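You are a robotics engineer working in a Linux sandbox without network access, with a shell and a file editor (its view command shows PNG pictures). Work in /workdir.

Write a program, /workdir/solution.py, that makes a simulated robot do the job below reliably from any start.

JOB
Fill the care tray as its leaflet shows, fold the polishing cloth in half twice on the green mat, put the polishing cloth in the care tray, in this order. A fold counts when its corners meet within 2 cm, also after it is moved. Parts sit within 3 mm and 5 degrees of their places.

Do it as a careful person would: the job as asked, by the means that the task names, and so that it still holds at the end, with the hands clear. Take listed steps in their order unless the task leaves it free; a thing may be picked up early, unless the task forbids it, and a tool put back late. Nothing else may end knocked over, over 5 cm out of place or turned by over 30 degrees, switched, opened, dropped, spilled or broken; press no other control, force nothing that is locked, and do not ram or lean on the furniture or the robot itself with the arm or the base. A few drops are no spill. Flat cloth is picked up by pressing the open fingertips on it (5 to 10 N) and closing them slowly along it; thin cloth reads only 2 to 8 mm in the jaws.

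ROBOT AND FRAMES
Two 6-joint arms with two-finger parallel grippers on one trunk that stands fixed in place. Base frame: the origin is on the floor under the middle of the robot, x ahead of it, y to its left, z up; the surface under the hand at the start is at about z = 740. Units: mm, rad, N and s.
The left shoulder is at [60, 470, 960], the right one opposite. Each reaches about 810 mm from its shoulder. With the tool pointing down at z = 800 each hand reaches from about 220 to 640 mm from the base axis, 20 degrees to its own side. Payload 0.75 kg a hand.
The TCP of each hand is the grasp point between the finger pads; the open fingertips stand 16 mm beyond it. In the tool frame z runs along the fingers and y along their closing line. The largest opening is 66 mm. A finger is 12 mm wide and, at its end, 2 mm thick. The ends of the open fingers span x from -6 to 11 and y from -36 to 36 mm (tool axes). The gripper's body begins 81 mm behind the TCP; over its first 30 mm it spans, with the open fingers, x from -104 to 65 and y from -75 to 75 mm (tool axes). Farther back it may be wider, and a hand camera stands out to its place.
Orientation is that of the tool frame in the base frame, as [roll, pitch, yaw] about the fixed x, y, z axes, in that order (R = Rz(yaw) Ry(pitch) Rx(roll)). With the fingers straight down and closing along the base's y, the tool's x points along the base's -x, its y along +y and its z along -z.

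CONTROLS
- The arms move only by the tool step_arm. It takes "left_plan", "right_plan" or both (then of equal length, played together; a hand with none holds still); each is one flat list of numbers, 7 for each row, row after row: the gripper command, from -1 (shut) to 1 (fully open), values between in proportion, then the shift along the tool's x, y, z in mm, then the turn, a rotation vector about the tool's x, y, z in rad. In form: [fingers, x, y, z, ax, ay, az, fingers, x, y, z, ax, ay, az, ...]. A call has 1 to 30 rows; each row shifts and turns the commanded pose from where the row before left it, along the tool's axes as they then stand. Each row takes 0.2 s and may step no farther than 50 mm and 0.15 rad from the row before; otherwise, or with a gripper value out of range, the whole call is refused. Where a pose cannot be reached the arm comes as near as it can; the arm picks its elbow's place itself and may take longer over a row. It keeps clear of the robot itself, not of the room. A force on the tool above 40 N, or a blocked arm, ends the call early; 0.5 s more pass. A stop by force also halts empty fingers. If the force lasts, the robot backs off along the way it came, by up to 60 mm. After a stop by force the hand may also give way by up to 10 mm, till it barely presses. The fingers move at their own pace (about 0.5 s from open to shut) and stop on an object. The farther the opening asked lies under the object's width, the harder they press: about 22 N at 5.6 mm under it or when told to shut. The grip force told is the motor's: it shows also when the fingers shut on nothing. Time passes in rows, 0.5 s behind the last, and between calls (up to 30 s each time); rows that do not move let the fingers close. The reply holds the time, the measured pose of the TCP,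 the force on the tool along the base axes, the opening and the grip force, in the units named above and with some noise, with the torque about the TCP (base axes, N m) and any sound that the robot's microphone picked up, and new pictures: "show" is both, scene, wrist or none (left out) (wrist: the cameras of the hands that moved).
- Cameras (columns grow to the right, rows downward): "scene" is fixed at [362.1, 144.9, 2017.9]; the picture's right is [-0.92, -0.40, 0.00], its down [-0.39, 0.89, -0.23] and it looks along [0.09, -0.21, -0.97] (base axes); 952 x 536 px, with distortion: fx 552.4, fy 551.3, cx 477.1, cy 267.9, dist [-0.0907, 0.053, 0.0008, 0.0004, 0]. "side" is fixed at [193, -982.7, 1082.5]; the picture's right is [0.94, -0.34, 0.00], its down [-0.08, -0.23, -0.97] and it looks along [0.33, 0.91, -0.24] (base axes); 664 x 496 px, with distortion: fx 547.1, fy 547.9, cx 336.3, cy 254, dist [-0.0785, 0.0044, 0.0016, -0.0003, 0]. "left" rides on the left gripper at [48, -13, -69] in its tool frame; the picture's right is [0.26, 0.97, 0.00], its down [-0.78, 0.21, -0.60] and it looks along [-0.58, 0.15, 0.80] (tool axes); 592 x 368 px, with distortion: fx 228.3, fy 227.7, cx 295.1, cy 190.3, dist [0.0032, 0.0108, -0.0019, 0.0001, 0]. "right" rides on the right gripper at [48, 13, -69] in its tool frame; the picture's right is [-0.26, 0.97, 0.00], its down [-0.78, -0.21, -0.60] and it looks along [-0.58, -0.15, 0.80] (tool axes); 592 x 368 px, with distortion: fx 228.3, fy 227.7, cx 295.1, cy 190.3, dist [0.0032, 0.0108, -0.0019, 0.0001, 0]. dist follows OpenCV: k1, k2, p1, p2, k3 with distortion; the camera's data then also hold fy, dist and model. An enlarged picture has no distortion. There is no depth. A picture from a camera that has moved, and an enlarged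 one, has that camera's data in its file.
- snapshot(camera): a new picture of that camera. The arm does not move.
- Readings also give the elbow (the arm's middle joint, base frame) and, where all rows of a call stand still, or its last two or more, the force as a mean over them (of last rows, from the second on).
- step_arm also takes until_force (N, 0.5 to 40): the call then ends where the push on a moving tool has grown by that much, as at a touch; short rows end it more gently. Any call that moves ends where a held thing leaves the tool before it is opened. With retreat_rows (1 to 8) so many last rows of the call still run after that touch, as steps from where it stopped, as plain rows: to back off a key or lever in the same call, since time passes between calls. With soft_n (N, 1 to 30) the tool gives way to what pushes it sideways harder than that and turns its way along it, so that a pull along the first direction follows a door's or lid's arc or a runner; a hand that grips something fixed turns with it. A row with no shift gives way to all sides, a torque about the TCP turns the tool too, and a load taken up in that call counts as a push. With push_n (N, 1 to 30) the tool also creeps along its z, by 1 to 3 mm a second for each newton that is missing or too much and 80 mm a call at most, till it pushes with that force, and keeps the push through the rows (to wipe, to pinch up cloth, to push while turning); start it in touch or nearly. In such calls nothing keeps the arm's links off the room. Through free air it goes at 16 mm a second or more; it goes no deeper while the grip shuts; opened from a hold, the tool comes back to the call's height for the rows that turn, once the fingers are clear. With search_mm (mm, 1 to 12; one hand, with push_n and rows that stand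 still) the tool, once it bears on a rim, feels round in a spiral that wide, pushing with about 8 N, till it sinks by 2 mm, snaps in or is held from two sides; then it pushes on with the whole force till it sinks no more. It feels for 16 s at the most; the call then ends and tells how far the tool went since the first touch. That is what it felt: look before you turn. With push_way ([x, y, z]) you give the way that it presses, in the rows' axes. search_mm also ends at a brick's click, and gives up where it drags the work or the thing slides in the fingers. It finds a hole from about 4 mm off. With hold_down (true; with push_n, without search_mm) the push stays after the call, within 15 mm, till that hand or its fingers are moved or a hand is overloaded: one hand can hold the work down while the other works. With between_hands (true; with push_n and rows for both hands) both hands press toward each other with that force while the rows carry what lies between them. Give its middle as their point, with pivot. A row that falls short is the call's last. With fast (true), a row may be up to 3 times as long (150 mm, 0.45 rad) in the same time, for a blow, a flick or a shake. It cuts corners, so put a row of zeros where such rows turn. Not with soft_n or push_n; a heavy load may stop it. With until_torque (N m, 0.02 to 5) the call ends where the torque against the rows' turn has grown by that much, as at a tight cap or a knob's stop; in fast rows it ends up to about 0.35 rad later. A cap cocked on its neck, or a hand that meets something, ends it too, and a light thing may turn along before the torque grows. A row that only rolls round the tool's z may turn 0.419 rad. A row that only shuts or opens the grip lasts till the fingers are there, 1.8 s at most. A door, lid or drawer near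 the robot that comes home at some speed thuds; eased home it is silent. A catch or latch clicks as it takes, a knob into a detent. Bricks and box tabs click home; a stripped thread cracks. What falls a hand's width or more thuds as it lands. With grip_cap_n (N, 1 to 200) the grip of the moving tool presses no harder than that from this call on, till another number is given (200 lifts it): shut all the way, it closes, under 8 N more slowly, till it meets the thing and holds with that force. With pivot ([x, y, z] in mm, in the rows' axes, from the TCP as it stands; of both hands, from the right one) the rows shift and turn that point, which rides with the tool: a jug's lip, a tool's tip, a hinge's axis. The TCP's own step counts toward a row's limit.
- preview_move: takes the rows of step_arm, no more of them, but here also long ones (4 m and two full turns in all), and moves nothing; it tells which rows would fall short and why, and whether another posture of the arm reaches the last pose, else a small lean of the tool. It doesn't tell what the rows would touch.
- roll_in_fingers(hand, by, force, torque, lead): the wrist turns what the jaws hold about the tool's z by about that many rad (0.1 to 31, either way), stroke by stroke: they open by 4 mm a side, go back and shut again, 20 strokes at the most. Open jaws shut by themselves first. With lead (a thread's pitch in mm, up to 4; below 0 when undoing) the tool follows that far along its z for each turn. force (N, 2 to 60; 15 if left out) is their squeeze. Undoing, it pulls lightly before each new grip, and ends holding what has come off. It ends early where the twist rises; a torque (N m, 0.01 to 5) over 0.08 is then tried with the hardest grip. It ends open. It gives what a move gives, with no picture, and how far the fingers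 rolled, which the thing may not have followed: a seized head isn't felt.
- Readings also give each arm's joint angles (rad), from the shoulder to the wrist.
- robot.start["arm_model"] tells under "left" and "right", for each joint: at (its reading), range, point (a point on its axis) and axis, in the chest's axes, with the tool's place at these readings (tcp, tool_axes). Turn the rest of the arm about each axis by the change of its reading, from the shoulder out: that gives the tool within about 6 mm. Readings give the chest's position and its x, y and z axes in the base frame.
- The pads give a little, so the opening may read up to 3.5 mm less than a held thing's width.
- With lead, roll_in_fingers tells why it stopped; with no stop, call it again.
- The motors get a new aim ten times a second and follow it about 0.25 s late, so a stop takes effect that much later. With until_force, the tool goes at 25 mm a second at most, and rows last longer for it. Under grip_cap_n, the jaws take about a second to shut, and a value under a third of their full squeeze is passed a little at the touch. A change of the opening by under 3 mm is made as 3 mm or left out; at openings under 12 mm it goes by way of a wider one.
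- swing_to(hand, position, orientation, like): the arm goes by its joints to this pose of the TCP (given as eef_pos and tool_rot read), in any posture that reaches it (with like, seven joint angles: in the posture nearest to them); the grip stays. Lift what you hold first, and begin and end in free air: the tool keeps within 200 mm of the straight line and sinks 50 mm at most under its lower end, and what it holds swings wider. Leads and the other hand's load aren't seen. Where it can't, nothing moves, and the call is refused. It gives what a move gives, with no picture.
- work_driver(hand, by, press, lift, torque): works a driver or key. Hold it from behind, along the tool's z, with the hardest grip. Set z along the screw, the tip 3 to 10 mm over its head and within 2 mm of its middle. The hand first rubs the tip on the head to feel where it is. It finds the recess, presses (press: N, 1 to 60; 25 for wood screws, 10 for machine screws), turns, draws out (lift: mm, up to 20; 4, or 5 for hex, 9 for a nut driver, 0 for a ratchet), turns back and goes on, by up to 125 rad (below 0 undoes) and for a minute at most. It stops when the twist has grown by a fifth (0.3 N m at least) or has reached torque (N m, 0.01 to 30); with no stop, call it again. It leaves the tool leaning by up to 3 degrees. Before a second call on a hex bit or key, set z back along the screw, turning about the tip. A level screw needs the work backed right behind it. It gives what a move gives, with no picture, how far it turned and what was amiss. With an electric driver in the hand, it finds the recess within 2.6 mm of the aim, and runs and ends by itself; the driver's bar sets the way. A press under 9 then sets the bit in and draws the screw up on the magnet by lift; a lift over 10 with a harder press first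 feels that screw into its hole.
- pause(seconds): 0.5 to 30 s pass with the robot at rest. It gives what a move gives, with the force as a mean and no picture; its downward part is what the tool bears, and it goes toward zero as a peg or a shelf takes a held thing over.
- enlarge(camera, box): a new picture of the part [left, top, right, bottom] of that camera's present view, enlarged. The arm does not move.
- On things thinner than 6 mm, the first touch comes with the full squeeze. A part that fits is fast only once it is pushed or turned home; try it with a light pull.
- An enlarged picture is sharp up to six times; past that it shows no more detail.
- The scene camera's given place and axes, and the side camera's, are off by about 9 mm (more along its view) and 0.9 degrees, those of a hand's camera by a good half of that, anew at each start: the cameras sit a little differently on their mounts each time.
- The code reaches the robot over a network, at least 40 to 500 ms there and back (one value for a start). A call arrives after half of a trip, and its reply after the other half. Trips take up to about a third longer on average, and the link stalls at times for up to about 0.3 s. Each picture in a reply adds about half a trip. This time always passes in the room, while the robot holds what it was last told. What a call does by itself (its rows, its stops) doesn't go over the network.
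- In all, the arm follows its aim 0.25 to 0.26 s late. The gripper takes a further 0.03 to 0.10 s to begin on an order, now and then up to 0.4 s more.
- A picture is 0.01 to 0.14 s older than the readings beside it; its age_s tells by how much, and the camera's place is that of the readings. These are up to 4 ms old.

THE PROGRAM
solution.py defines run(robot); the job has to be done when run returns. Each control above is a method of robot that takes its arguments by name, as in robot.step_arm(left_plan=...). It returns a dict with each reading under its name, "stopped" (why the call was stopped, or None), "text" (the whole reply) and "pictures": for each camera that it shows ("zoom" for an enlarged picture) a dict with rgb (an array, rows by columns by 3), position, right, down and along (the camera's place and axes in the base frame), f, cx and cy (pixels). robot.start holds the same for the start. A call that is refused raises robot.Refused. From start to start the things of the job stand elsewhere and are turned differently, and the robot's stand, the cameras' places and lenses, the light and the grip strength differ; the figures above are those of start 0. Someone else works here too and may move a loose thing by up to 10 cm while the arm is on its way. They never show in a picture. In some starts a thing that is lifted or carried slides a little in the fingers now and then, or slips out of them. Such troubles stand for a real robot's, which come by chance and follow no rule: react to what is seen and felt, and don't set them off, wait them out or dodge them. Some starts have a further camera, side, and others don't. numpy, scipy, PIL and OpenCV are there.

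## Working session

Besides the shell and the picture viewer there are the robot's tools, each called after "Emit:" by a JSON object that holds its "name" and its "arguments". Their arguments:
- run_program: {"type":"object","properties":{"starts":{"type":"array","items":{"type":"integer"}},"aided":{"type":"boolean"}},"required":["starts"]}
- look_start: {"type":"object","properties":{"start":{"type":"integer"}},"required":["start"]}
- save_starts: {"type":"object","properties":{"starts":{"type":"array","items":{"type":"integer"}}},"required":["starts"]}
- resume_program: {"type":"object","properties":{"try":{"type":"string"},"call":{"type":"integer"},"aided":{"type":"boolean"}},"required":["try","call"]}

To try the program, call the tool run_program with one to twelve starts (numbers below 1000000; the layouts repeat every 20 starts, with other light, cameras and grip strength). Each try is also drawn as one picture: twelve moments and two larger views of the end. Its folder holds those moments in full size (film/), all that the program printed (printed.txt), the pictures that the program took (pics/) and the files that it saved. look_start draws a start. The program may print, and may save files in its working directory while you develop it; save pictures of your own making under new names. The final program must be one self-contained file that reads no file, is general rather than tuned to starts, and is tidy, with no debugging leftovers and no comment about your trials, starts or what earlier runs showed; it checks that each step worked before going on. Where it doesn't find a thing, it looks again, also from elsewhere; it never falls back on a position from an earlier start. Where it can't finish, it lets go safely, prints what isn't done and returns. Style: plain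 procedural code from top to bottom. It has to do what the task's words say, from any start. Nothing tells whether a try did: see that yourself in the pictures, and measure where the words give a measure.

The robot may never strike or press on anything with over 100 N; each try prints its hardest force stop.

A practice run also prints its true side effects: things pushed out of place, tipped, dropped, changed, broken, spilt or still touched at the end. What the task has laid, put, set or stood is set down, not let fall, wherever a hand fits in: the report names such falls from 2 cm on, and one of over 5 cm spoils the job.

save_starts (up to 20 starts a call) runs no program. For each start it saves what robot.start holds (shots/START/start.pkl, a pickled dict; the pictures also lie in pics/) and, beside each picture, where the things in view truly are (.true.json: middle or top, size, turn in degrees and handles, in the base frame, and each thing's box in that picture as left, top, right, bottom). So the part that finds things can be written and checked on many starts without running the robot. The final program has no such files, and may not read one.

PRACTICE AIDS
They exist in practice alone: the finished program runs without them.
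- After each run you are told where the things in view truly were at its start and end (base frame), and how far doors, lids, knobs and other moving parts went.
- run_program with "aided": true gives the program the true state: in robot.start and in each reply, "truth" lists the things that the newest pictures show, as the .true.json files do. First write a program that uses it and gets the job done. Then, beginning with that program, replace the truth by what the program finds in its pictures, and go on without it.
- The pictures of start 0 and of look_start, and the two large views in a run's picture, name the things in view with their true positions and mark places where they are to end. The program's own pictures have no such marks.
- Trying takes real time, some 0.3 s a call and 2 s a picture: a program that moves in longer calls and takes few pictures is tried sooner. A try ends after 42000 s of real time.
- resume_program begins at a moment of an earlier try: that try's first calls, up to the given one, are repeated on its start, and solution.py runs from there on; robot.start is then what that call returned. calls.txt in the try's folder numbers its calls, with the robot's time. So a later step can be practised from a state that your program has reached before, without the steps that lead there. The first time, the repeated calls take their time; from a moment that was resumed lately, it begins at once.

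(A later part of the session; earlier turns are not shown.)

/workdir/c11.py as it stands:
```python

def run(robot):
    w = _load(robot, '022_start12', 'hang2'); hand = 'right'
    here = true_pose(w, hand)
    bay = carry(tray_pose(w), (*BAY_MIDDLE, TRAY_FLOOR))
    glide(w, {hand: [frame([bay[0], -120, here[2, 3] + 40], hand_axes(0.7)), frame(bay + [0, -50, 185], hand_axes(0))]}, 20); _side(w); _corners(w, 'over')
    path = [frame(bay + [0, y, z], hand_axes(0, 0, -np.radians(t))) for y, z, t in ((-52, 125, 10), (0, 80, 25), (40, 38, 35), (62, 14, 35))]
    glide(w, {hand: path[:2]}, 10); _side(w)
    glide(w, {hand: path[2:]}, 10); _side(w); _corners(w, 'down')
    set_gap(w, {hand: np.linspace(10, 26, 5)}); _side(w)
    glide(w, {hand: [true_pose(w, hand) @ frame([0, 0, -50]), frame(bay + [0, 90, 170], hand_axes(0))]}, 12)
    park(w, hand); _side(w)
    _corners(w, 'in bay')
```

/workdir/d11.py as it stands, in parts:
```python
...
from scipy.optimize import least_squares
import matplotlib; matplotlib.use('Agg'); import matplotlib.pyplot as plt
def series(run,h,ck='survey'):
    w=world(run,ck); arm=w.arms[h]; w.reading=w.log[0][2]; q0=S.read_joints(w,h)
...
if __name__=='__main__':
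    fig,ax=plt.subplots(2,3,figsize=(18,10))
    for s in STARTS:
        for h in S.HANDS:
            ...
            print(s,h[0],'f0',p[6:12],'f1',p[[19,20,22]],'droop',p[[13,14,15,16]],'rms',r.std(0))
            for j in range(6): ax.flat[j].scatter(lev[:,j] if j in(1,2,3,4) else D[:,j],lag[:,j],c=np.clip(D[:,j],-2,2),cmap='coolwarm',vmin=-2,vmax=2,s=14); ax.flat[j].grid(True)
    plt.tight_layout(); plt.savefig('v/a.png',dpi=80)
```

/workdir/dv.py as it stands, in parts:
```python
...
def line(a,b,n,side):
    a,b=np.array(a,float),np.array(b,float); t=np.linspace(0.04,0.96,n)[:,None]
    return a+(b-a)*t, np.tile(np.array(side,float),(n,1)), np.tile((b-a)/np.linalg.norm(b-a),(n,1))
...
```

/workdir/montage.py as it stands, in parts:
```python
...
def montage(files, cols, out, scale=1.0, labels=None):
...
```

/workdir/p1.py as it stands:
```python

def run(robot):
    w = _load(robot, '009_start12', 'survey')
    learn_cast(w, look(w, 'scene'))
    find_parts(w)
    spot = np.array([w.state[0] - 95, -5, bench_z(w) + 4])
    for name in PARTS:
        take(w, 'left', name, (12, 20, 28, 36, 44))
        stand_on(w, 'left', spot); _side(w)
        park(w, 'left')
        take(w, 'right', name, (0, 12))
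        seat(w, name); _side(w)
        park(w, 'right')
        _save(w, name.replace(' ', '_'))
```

View /workdir/v/a.png

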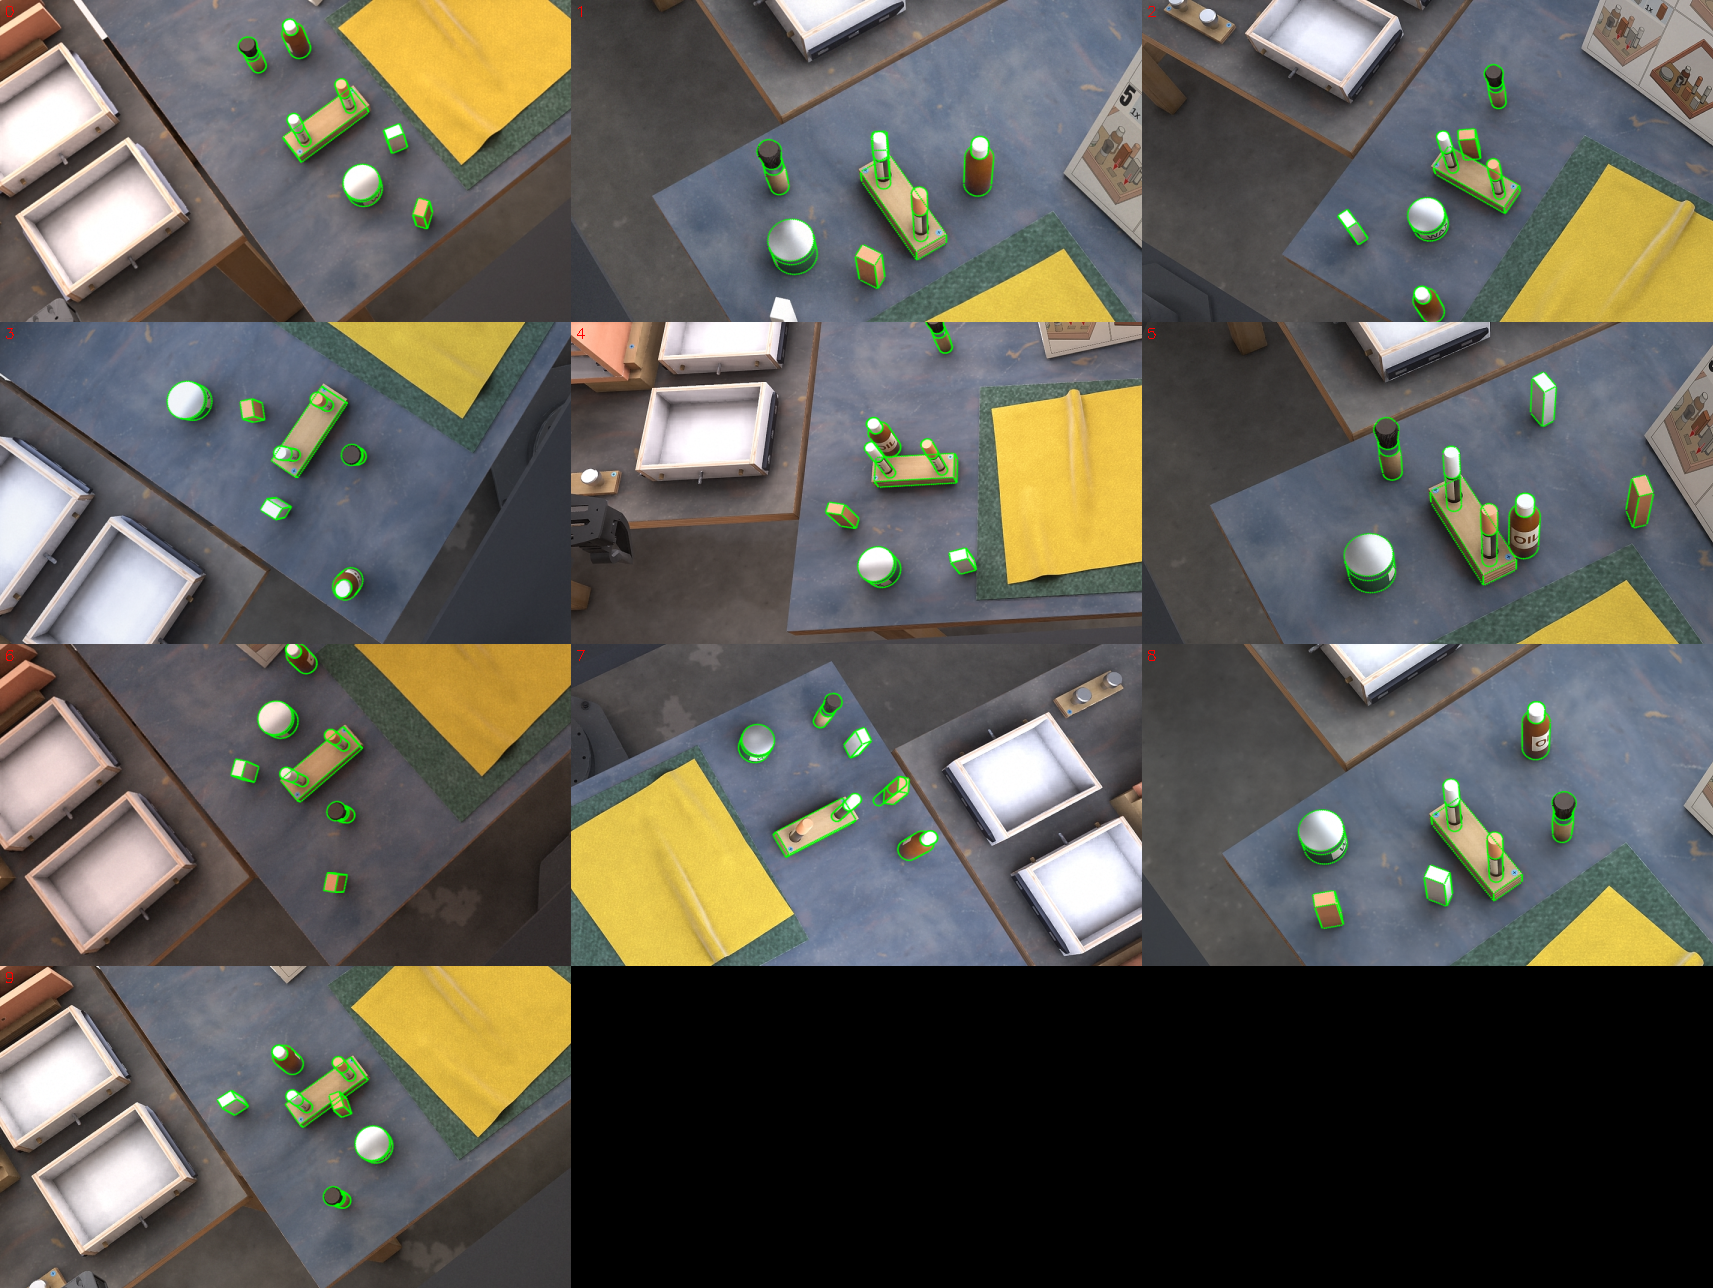

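```bash
cd /workdir && python3 - <<'E'
s=open('d11.py').read()
s=s.replace("import matplotlib; matplotlib.use('Agg'); import matplotlib.pyplot as plt\n","")
s=s.replace("    fig,ax=plt.subplots(2,3,figsize=(18,10))\n","    P=[[] for _ in range(6)]\n")
a=s.index("            for j in range(6): ax")
s=s[:a]+'''            for j in range(6): P[j]+=list(zip(lev[:,j] if j in(1,2,3,4) else D[:,j],lag[:,j],D[:,j]))
    montage([scatter(np.array(p)) for p in P],3,'v/a.png')
'''
open('d11.py','w').write(s)
open('dd.py','a').write('''
def scatter(P,size=(480,340),lim=2):
    im=np.full((size[1],size[0],3),255,np.uint8); lo,hi=P[:,:2].min(0),P[:,:2].max(0); pad=(hi-lo)*.06+1e-6; lo,hi=lo-pad,hi+pad
    f=lambda x,y:(int((x-lo[0])/(hi[0]-lo[0])*size[0]),int((hi[1]-y)/(hi[1]-lo[1])*size[1]))
    for k in (0,1):
        st=min([s for s in (.1,.2,.5,1,2,5,10,20,50) if (hi[k]-lo[k])/s<10])
        for t in np.arange(np.ceil(lo[k]/st),hi[k]/st)*st:
            a,b=(f(t,lo[1]),f(t,hi[1])) if k==0 else (f(lo[0],t),f(hi[0],t)); cv2.line(im,a,b,(215,215,215)); cv2.putText(im,f'{t:.1f}',(a[0]+1,a[1]-3),0,.38,(0,0,0))
    for x,y,c in P:
        c=np.clip(c/lim,-1,1); cv2.circle(im,f(x,y),2,(int(127-127*c),int(160*(1-abs(c))),int(127+127*c)),-1)
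    return im
''')
E
python3 d11.py
```

```text
1 l f0 [ 0.14 -0.14  1.82  0.1   0.2   0.15] f1 [ 0.61 -1.53 -0.57] droop [0.74 0.68 0.67 1.29] rms [0.11 0.17 0.23 0.05 0.2  0.15]
1 r f0 [0.15 0.19 0.65 0.04 0.38 0.2 ] f1 [ 0.34 -0.27  1.36] droop [ 0.59  0.52 -0.22 -0.44] rms [0.06 0.1  0.1  0.08 0.13 0.17]
3 l f0 [0.22 0.09 0.35 0.14 0.36 0.22] f1 [ 0.43  0.16 -0.45] droop [0.67 0.43 0.46 0.72] rms [0.13 0.13 0.19 0.03 0.16 0.19]
3 r f0 [0.23 0.24 0.43 0.16 0.23 0.25] f1 [ 0.39  0.16 -0.84] droop [0.81 0.67 0.11 0.62] rms [0.08 0.16 0.2  0.09 0.15 0.21]
4 l f0 [0.08 0.18 0.45 0.44 0.2  0.15] f1 [0.46 0.1  1.25] droop [ 0.6   0.14  0.79 -0.78] rms [0.1  0.11 0.2  0.13 0.18 0.26]
4 r f0 [0.14 0.1  0.16 0.19 0.21 0.2 ] f1 [ 0.45  0.38 -0.35] droop [ 0.6   0.49 -0.45  0.12] rms [0.07 0.07 0.14 0.04 0.13 0.19]
5 l f0 [0.17 0.44 2.42 0.2  0.18 0.29] f1 [ 0.2  -2.22  0.09] droop [0.55 0.62 0.1  0.51] rms [0.15 0.24 0.22 0.05 0.15 0.17]
5 r f0 [ 0.13 -0.32  0.27  0.13  0.21  0.21] f1 [0.8  0.13 0.67] droop [ 0.78  0.55 -0.07  0.17] rms [0.25 0.12 0.1  0.05 0.03 0.28]
7 l f0 [ 0.1   0.29  0.15 -0.    0.23  0.05] f1 [0.29 0.35 0.81] droop [0.62 0.57 0.43 0.41] rms [0.2  0.12 0.13 0.05 0.13 0.21]
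7 r f0 [0.28 0.15 0.57 0.33 0.23 0.31] f1 [ 0.36 -0.06  0.22] droop [ 0.54  0.34 -0.26  0.17] rms [0.07 0.12 0.12 0.13 0.11 0.22]
8 l f0 [ 0.12 -0.18  0.28  0.03  0.18  0.1 ] f1 [0.66 0.16 0.58] droop [ 0.63  0.72 -0.21 -0.75] rms [0.08 0.19 0.27 0.06 0.14 0.17]
8 r f0 [ 0.09 -0.18  0.63  0.22  0.12  0.1 ] f1 [ 0.65 -0.26  0.61] droop [ 0.57  0.23 -0.78  0.59] rms [0.05 0.12 0.3  0.14 0.17 0.2 ]
13 l f0 [ 0.1  -0.    0.73  0.21  0.25  0.27] f1 [ 0.55 -0.2   0.34] droop [ 0.86  0.62 -0.58 -0.25] rms [0.11 0.17 0.33 0.06 0.2  0.12]
13 r f0 [0.15 0.   0.88 0.12 0.37 0.15] f1 [ 0.44 -0.62 -1.68] droop [0.6  0.82 0.33 0.82] rms [0.13 0.11 0.14 0.06 0.14 0.11]
15 l f0 [ 0.13 -0.24  1.17  0.32  0.2   0.15] f1 [ 0.74 -0.8  -0.09] droop [0.61 0.14 0.28 1.02] rms [0.11 0.14 0.26 0.13 0.21 0.21]
15 r f0 [ 0.02 -0.01  0.67  0.02  0.17  0.11] f1 [ 0.45 -0.33 -0.15] droop [0.56 0.79 0.43 0.9 ] rms [0.08 0.15 0.13 0.04 0.13 0.21]
16 l f0 [ 0.1  -0.01  1.16  0.26  0.23  0.25] f1 [ 0.52 -0.82  0.51] droop [ 0.55  0.26 -0.8  -1.14] rms [0.13 0.17 0.13 0.11 0.15 0.24]
16 r f0 [ 0.17 -0.07  0.53  0.34  0.16  0.17] f1 [ 0.58 -0.15 -0.36] droop [ 0.5   0.52 -0.64  0.17] rms [0.07 0.18 0.27 0.08 0.16 0.24]
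18 l f0 [ 0.08 -0.4   1.01  0.14  0.25  0.04] f1 [ 0.9  -0.61 -0.94] droop [ 0.76  0.4  -0.32  1.66] rms [0.08 0.14 0.22 0.06 0.17 0.21]
18 r f0 [ 0.23  0.08 -0.14  0.19  0.35  0.23] f1 [0.38 0.58 0.25] droop [ 0.46  0.61 -1.07 -1.39] rms [0.12 0.12 0.16 0.04 0.1  0.28]
```

View /workdir/v/a.png

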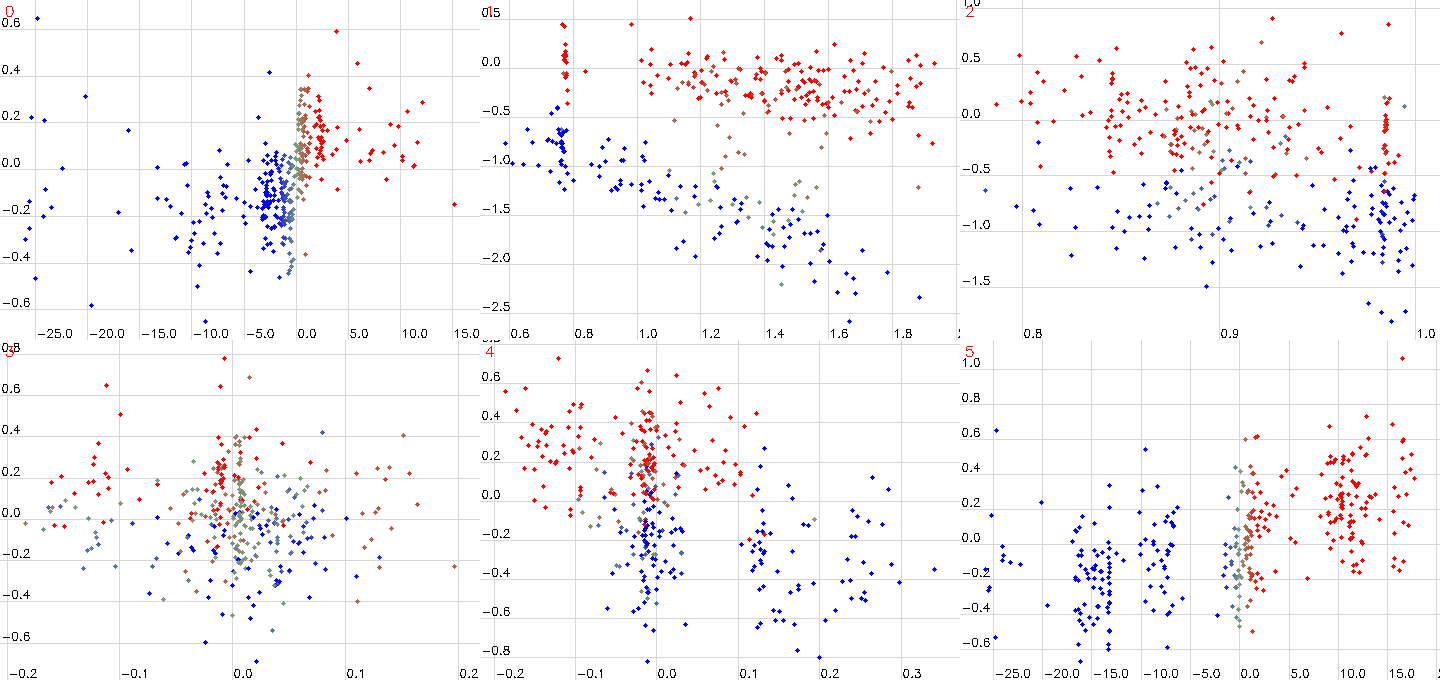

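```bash
cd /workdir && ls && wc -l s*.py devhook.py p1.py cx.py c8.py c10.py c11.py
```

```text
__pycache__
a1.py
a2.py
a3.py
a4.py
a5.py
a6.py
a7.py
build.sh
c1.py
c10.py
c11.py
c2.py
c3.py
c4.py
c5.py
c6.py
c7.py
c8.py
c9.py
cx.py
d1.py
d10.py
d11.py
d2.py
d3.py
d4.py
d5.py
d6.py
d7.py
d8.py
d9.py
dd.py
devhook.py
dv.py
e1.py
e2.py
e3.py
exp_common.py
last.sh
montage.py
p1.py
pics
replay.py
runs
s0_head.py
s1_arm.py
s2_eye.py
s3_survey.py
s4_parts_eye.py
s5_parts.py
shots
solution.py
start0
t1.py
t2.py
t3.py
t4.py
v
   131 s0_head.py
   171 s1_arm.py
   275 s2_eye.py
   129 s3_survey.py
   172 s4_parts_eye.py
   190 s5_parts.py
  1138 solution.py
    56 devhook.py
    14 p1.py
    25 cx.py
    30 c8.py
    38 c10.py
    13 c11.py
  2382 total
```

```bash
cd /workdir && cat s0_head.py s1_arm.py
```

```text
"""Fill the care tray, fold the polishing cloth twice and lay it in the tray.

Lengths are in mm. A pose is a 4 x 4 matrix in the base frame. A hand's pose is that of its
tip frame: the tool's axes, with the origin midway between the two fingertips.
"""
from types import SimpleNamespace

import cv2
import numpy as np
from scipy import ndimage
from scipy.spatial.transform import Rotation

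HANDS = ("left", "right")
SIDE = {"left": 1, "right": -1}
UP = np.array([0.0, 0.0, 1.0])

# The robot.
TIP = np.array([3.8, 0.0, 16.0])            # the tip frame's origin, from the TCP
OPEN = 66.0
HAND_BODY = [((-30, 30), (-75, 75), (-97, -108)), ((38, 66), (-32, 32), (-76, -100)), ((-110, -30), (-40, 40), (-112, -123))]
MOVING_JOINTS = [0, 1, 3, 4, 5, 6]
FRICTION = np.radians([0.2, 0.68, 0.35, 0.2, 0.2, 0.2])   # how far a joint trails its aim
DROOP = np.radians([0.0, 0.5, 0.6, 0.5, 0.5, 0.0])           # its sag for a lever of 300 mm

# The bench. Heights count from the bench top, places in the tray from the tray's middle.
BENCH_Z = 740.0
MAT_HALF, MAT_TOP = (175.0, 180.0), 2.0
TRAY_HALF, TRAY_TOP, TRAY_FLOOR, INSERT_TOP = (165.0, 106.0), 30.0, 4.0, 22.0
TRAY_WALL, INSERT_END = 6.0, -48.0
BAY_MIDDLE = (56.0, 0.0)
CLEARANCE = 0.7

# The parts, in the leaflet's order. Round ones are stacks of (colour, from height, to height,
# lower radius, upper radius); the sticks are boxes. "hole" is the place shown on the leaflet,
# "width" what goes into that hole, and "grips" the heights at which the fingertips may hold.
PARTS = {
    "polish tin": dict(hole=(-121, 66), width=50, height=36, grips=(28,), stack=[
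        ("green", 0, 26, 25, 25), ("grey", 26, 35, 25.5, 25.5), ("white", 35, 35.1, 25.5, 25.5)]),
    "wax brush": dict(hole=(-136, 4), width=24, height=82, grips=(34, 50), stack=[
        ("wood", 0, 30, 10.8, 12), ("wood", 30, 44, 12, 11), ("grey", 44, 56, 11, 11),
        ("black", 56, 76, 10, 13.3), ("black", 76, 82, 13.3, 10.5)]),
    "oil bottle": dict(hole=(-73, 20), width=32, height=88, grips=(42, 54), stack=[
        ("amber", 0, 3, 14.5, 16), ("amber", 3, 60, 16, 16), ("amber", 60, 72, 16, 9.5),
        ("white", 72, 87, 9.5, 9.5), ("white", 87, 88, 9.5, 8.5)]),
    "beech pen": dict(hole=(-69, -35), width=15.8, height=96, grips=(72,), stack=[
        ("labelled", 0, 62, 7.9, 7.9), ("beech", 62, 93.5, 8.5, 8.5), ("beech", 93.5, 96, 8.5, 7)]),
    "white pen": dict(hole=(-69, -80), width=15.8, height=96, grips=(72,), stack=[
        ("labelled", 0, 62, 7.9, 7.9), ("white", 62, 93.5, 8.5, 8.5), ("white", 93.5, 96, 8.5, 7)]),
    "beech stick": dict(hole=(-124, -36), box=(8, 12), height=60, grips=(40, 51), colour="beech"),
    "white stick": dict(hole=(-124, -80), box=(8, 12), height=60, grips=(40, 51), colour="white"),
}
STAND = dict(box=(20, 60), height=22, colour="wood")

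# Colours as (brightness, red over green, blue over green) in logs, against the mat, and their spread.
COLOURS = {
    "white": ((0.38, 0.24, 0.07), (0.2, 0.05, 0.06)), "beech": ((0.16, 0.56, -0.19), (0.26, 0.085, 0.08)),
    "amber": ((-0.25, 0.64, -0.25), (0.2, 0.11, 0.18)), "wood": ((0.1, 0.4, -0.17), (0.26, 0.045, 0.06)),
    "black": ((-0.36, 0.32, 0.05), (0.25, 0.05, 0.06)), "green": ((-0.28, -0.11, -0.05), (0.18, 0.1, 0.07)),
}

# Where the unknowns lie in the vector that the pictures refine.
MAT, TRAY, SCENE = slice(0, 4), slice(4, 7), slice(7, 13)
ARM = {"left": slice(13, 37), "right": slice(37, 61)}
UNKNOWNS = 61
SLACK_SPREAD = np.r_[[0.5] * 3, np.radians([0.12] * 3)]


class Stuck(Exception):
    """The job cannot go on."""


# ---------------------------------------------------------------- geometry

def turn(vector):
    return cv2.Rodrigues(np.asarray(vector, float))[0]


def turn_of(matrix):
    return Rotation.from_matrix(matrix).as_rotvec()


def frame(place, axes=None):
    pose = np.eye(4)
    pose[:3, 3] = place
    if axes is not None:
        pose[:3, :3] = axes
    return pose


def carry(pose, points):
    return np.asarray(points, float) @ pose[:3, :3].T + pose[:3, 3]


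def shifted(pose, shift):
    return frame(pose[:3, 3] + shift, pose[:3, :3])


def nudged(pose, twist):
    return frame(pose[:3, 3] + twist[:3], turn(twist[3:]) @ pose[:3, :3])


def difference(pose, start):
    return np.r_[pose[:3, 3] - start[:3, 3], turn_of(pose[:3, :3] @ start[:3, :3].T)]


def heading(angle):
    return np.array([np.cos(angle), np.sin(angle), 0.0])


def bearing(vector):
    return np.arctan2(vector[1], vector[0])


def wrap(angle, period=2 * np.pi):
    return (angle + period / 2) % period - period / 2


def unit(vectors):
    return vectors / (np.linalg.norm(vectors, axis=-1, keepdims=True) + 1e-12)


def squared_up(matrix):
    u, _, v = np.linalg.svd(matrix)
    return u @ v


def hand_axes(yaw, lean=0.0, side_lean=0.0):
    """Fingers down, the camera looking toward yaw; a lean swings the fingertips that way."""
    return turn(UP * yaw) @ turn([side_lean, 0, 0]) @ turn([0, -lean, 0]) @ np.diag([-1.0, 1.0, -1.0])


# ---------------------------------------------------------------- the arms

def make_arm(start, hand):
    model = start["arm_model"][hand]
    chest = frame(start["chest position"], squared_up(np.array(start["chest axes"]).T))
    tool = chest @ frame(model["tcp"], squared_up(np.array(model["tool_axes"]).T))
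    points = carry(chest, model["point"])[MOVING_JOINTS]
    return SimpleNamespace(
        at=np.array(model["at"])[MOVING_JOINTS], limits=np.array(model["range"])[MOVING_JOINTS],
        points=points, axes=unit(np.array(model["axis"])[MOVING_JOINTS] @ chest[:3, :3].T),
        tip=tool @ frame(TIP), shoulder=points[1], lead=np.zeros(6), gap=OPEN, lens=None, last_look=None,
        holds=None, held=None)


def chain(arm, joints):
    """The tip's pose at these joint angles, with each joint's point and axis."""
    pose, points, axes = np.eye(4), [], []
    for point, axis, angle in zip(arm.points, arm.axes, joints - arm.at):
        points.append(carry(pose, point))
        axes.append(pose[:3, :3] @ axis)
        rotation = turn(axis * angle)
        pose = pose @ frame(point - rotation @ point, rotation)
    return pose @ arm.tip, np.array(points), np.array(axes)


def joint_twists(pose, points, axes):
    return np.vstack([np.cross(axes, pose[:3, 3] - points).T, axes.T])


def levers(pose, points, axes):
    """The lever of the weight about each joint, in units of 300 mm."""
    weights = np.array([points[4]] * 3 + [pose[:3, 3]] * 3)
    return (np.cross(weights - points, -UP) * axes).sum(1) / 300


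def solve_joints(arm, goal, joints, true_pose=None):
    scale = np.array([1, 1, 1, 200, 200, 200.0])
    for _ in range(25):
        pose, points, axes = chain(arm, joints)
        error = difference(goal, true_pose(joints) if true_pose else pose) * scale
        if np.abs(error).max() < 0.01:
            break
        twists = joint_twists(pose, points, axes) * scale[:, None]
        step = np.linalg.solve(twists.T @ twists + 25 * np.eye(6), twists.T @ error)
        joints = joints + step * min(1, 0.4 / np.abs(step).max())
    return joints


def read_pose(w, hand):
    axes = Rotation.from_euler("xyz", w.reading[hand + "_tool_rot"]).as_matrix()
    return frame(w.reading[hand + "_eef_pos"], axes) @ frame(TIP)


def read_joints(w, hand):
    return solve_joints(w.arms[hand], read_pose(w, hand), np.array(w.reading[hand + "_joint angles"])[MOVING_JOINTS])


def true_pose(w, hand, joints=None):
    """Where the tip really is at these readings, by the errors that the pictures have shown."""
    arm, errors = w.arms[hand], w.state[ARM[hand]]
    joints = read_joints(w, hand) if joints is None else joints
    bend = np.r_[0, errors[6:8], 0, errors[8], 0] * levers(*chain(arm, joints))
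    pose = shifted(chain(arm, joints + errors[:6] + bend)[0], errors[9:12])
    return nudged(pose @ nudged(np.eye(4), errors[12:18]), errors[18:24])


def error_twists(w, hand, joints):
    """How the tip's true pose changes with each of that arm's errors."""
    pose, points, axes = chain(w.arms[hand], joints)
    twists = joint_twists(pose, points, axes)
    bends = (twists * levers(pose, points, axes))[:, [1, 2, 4]]
    return np.hstack([twists, bends, np.eye(6)[:, :3], np.kron(np.eye(2), pose[:3, :3]), np.eye(6)])


def within_reach(w, hand, pose, spare=12.0):
    """Whether the arm gets there elbow up, unstretched, with its wrist bent and inside its range."""
    arm = w.arms[hand]
    upper, fore, tool = np.linalg.norm(np.diff(np.vstack([arm.points[[1, 2, 4]], arm.tip[:3, 3]]), axis=0), axis=1)
    to_wrist = pose[:3, 3] - tool * pose[:3, 2] - arm.shoulder
    span, out = np.linalg.norm(to_wrist), heading(bearing(to_wrist))
    if not 190 < span < upper + fore - spare or to_wrist @ out < 150:
        return False
    slope = np.arcsin(to_wrist[2] / span) - np.arccos((span ** 2 + fore ** 2 - upper ** 2) / (2 * span * fore))
    forearm = out * np.cos(slope) + UP * np.sin(slope)
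    hinge = np.cross(forearm, pose[:3, 2])
    bend = np.arccos(forearm @ pose[:3, 2])
    return 0.3 < bend < 1.9 and unit(hinge) @ np.cross(UP, out) > 0 and unit(hinge) @ pose[:3, 1] > -0.88


def call(w, control, **arguments):
    reply = getattr(w.robot, control)(**arguments)
    if "left_eef_pos" in reply:
        w.reading = reply
    return reply


def aim_of(arm, joints, lead):
    """The TCP pose to ask for so that the soft joints come to rest at these angles."""
    return chain(arm, joints + lead - DROOP * levers(*chain(arm, joints)))[0] @ frame(-TIP)


def plan_rows(w, hand, poses, gaps):
    """Rows that lead the tip through these true poses, and the joint angles aimed at last."""
    arm, joints, rows = w.arms[hand], read_joints(w, hand), []
    lead = arm.lead
    aim = aim_of(arm, joints, lead)
    for pose, gap in zip(poses, gaps):
        following = solve_joints(arm, pose, joints, lambda angles: true_pose(w, hand, angles))
        lead = np.clip(lead + 2.5 * (following - joints), -FRICTION, FRICTION)
        step = np.linalg.inv(aim) @ aim_of(arm, following, lead)
        shift, rotation = step[:3, 3], turn_of(step[:3, :3])
        share = min(1, 49 / (np.linalg.norm(shift) + 1e-9), 0.148 / (np.linalg.norm(rotation) + 1e-9))
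        rows += [2 * gap / OPEN - 1, *(shift * share), *(rotation * share)]
        aim, joints = aim @ frame(shift * share, turn(rotation * share)), following
    return [float(value) for value in rows], joints + lead


def play(w, tracks, gaps=None, **options):
    """Move through the poses of each hand's track, one a row. Returns why it stopped, or None."""
    count = len(next(iter(tracks.values())))
    gaps = {hand: np.broadcast_to((gaps or {}).get(hand, w.arms[hand].gap), count) for hand in tracks}
    for first in range(0, count, 30):
        plans = {hand: plan_rows(w, hand, tracks[hand][first:first + 30], gaps[hand][first:first + 30])
                 for hand in tracks}
        reply = call(w, "step_arm", show="none", **{hand + "_plan": plans[hand][0] for hand in plans}, **options)
        for hand, (_, aimed) in plans.items():
            w.arms[hand].lead = np.clip(aimed - read_joints(w, hand), -FRICTION, FRICTION)
            w.arms[hand].gap = float(gaps[hand][first:first + 30][-1])
        if reply["stopped"]:
            return reply["stopped"]
    return None


def glide(w, paths, stride=30.0, gaps=None, **options):
    """Go along straight pieces through each hand's list of poses, easing in and out."""
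    paths = {hand: [true_pose(w, hand)] + list(poses) for hand, poses in paths.items()}
    steps = {hand: [difference(b, a) for a, b in zip(poses, poses[1:])] for hand, poses in paths.items()}
    lengths = np.max([[max(np.linalg.norm(step[:3]) / stride, np.linalg.norm(step[3:]) / 0.1, 1e-6) for step in own]
                      for own in steps.values()], axis=0)
    marks = np.r_[0, np.cumsum(lengths)]
    pace = np.ones(int(np.ceil(marks[-1])) + (2 if marks[-1] > 1.5 else 0))
    pace[[0, -1]] = 0.4
    along = np.cumsum(pace) / pace.sum() * marks[-1]
    pieces = np.clip(np.searchsorted(marks, along) - 1, 0, len(lengths) - 1)
    tracks = {hand: [nudged(paths[hand][k], steps[hand][k] * (s - marks[k]) / lengths[k]) for k, s in zip(pieces, along)]
              for hand in paths}
    return play(w, tracks, gaps, **options)


def settle(w, goals, within=0.5, point=(0, 0, 0), tries=8):
    """Repeat small corrections till the given point of each hand is that near its goal."""
    for _ in range(tries):
        misses = [np.linalg.norm(carry(true_pose(w, hand), point) - carry(goal, point)) for hand, goal in goals.items()]
        if max(misses) < within or glide(w, {hand: [goal] for hand, goal in goals.items()}):
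            break


def set_gap(w, gaps, rows=2, **options):
    """Open or shut the fingers while the arms stand still."""
    plans = {}
    for hand, gap in gaps.items():
        series = np.broadcast_to(gap, max(rows, np.size(gap)))
        plans[hand + "_plan"] = [float(v) for value in series for v in (2 * value / OPEN - 1, 0, 0, 0, 0, 0, 0)]
        w.arms[hand].gap = float(series[-1])
    return call(w, "step_arm", show="none", **plans, **options)["stopped"]


def park_pose(w, hand):
    return frame(w.arms[hand].shoulder + [200, 110 * SIDE[hand], 30], hand_axes(0.0))
```

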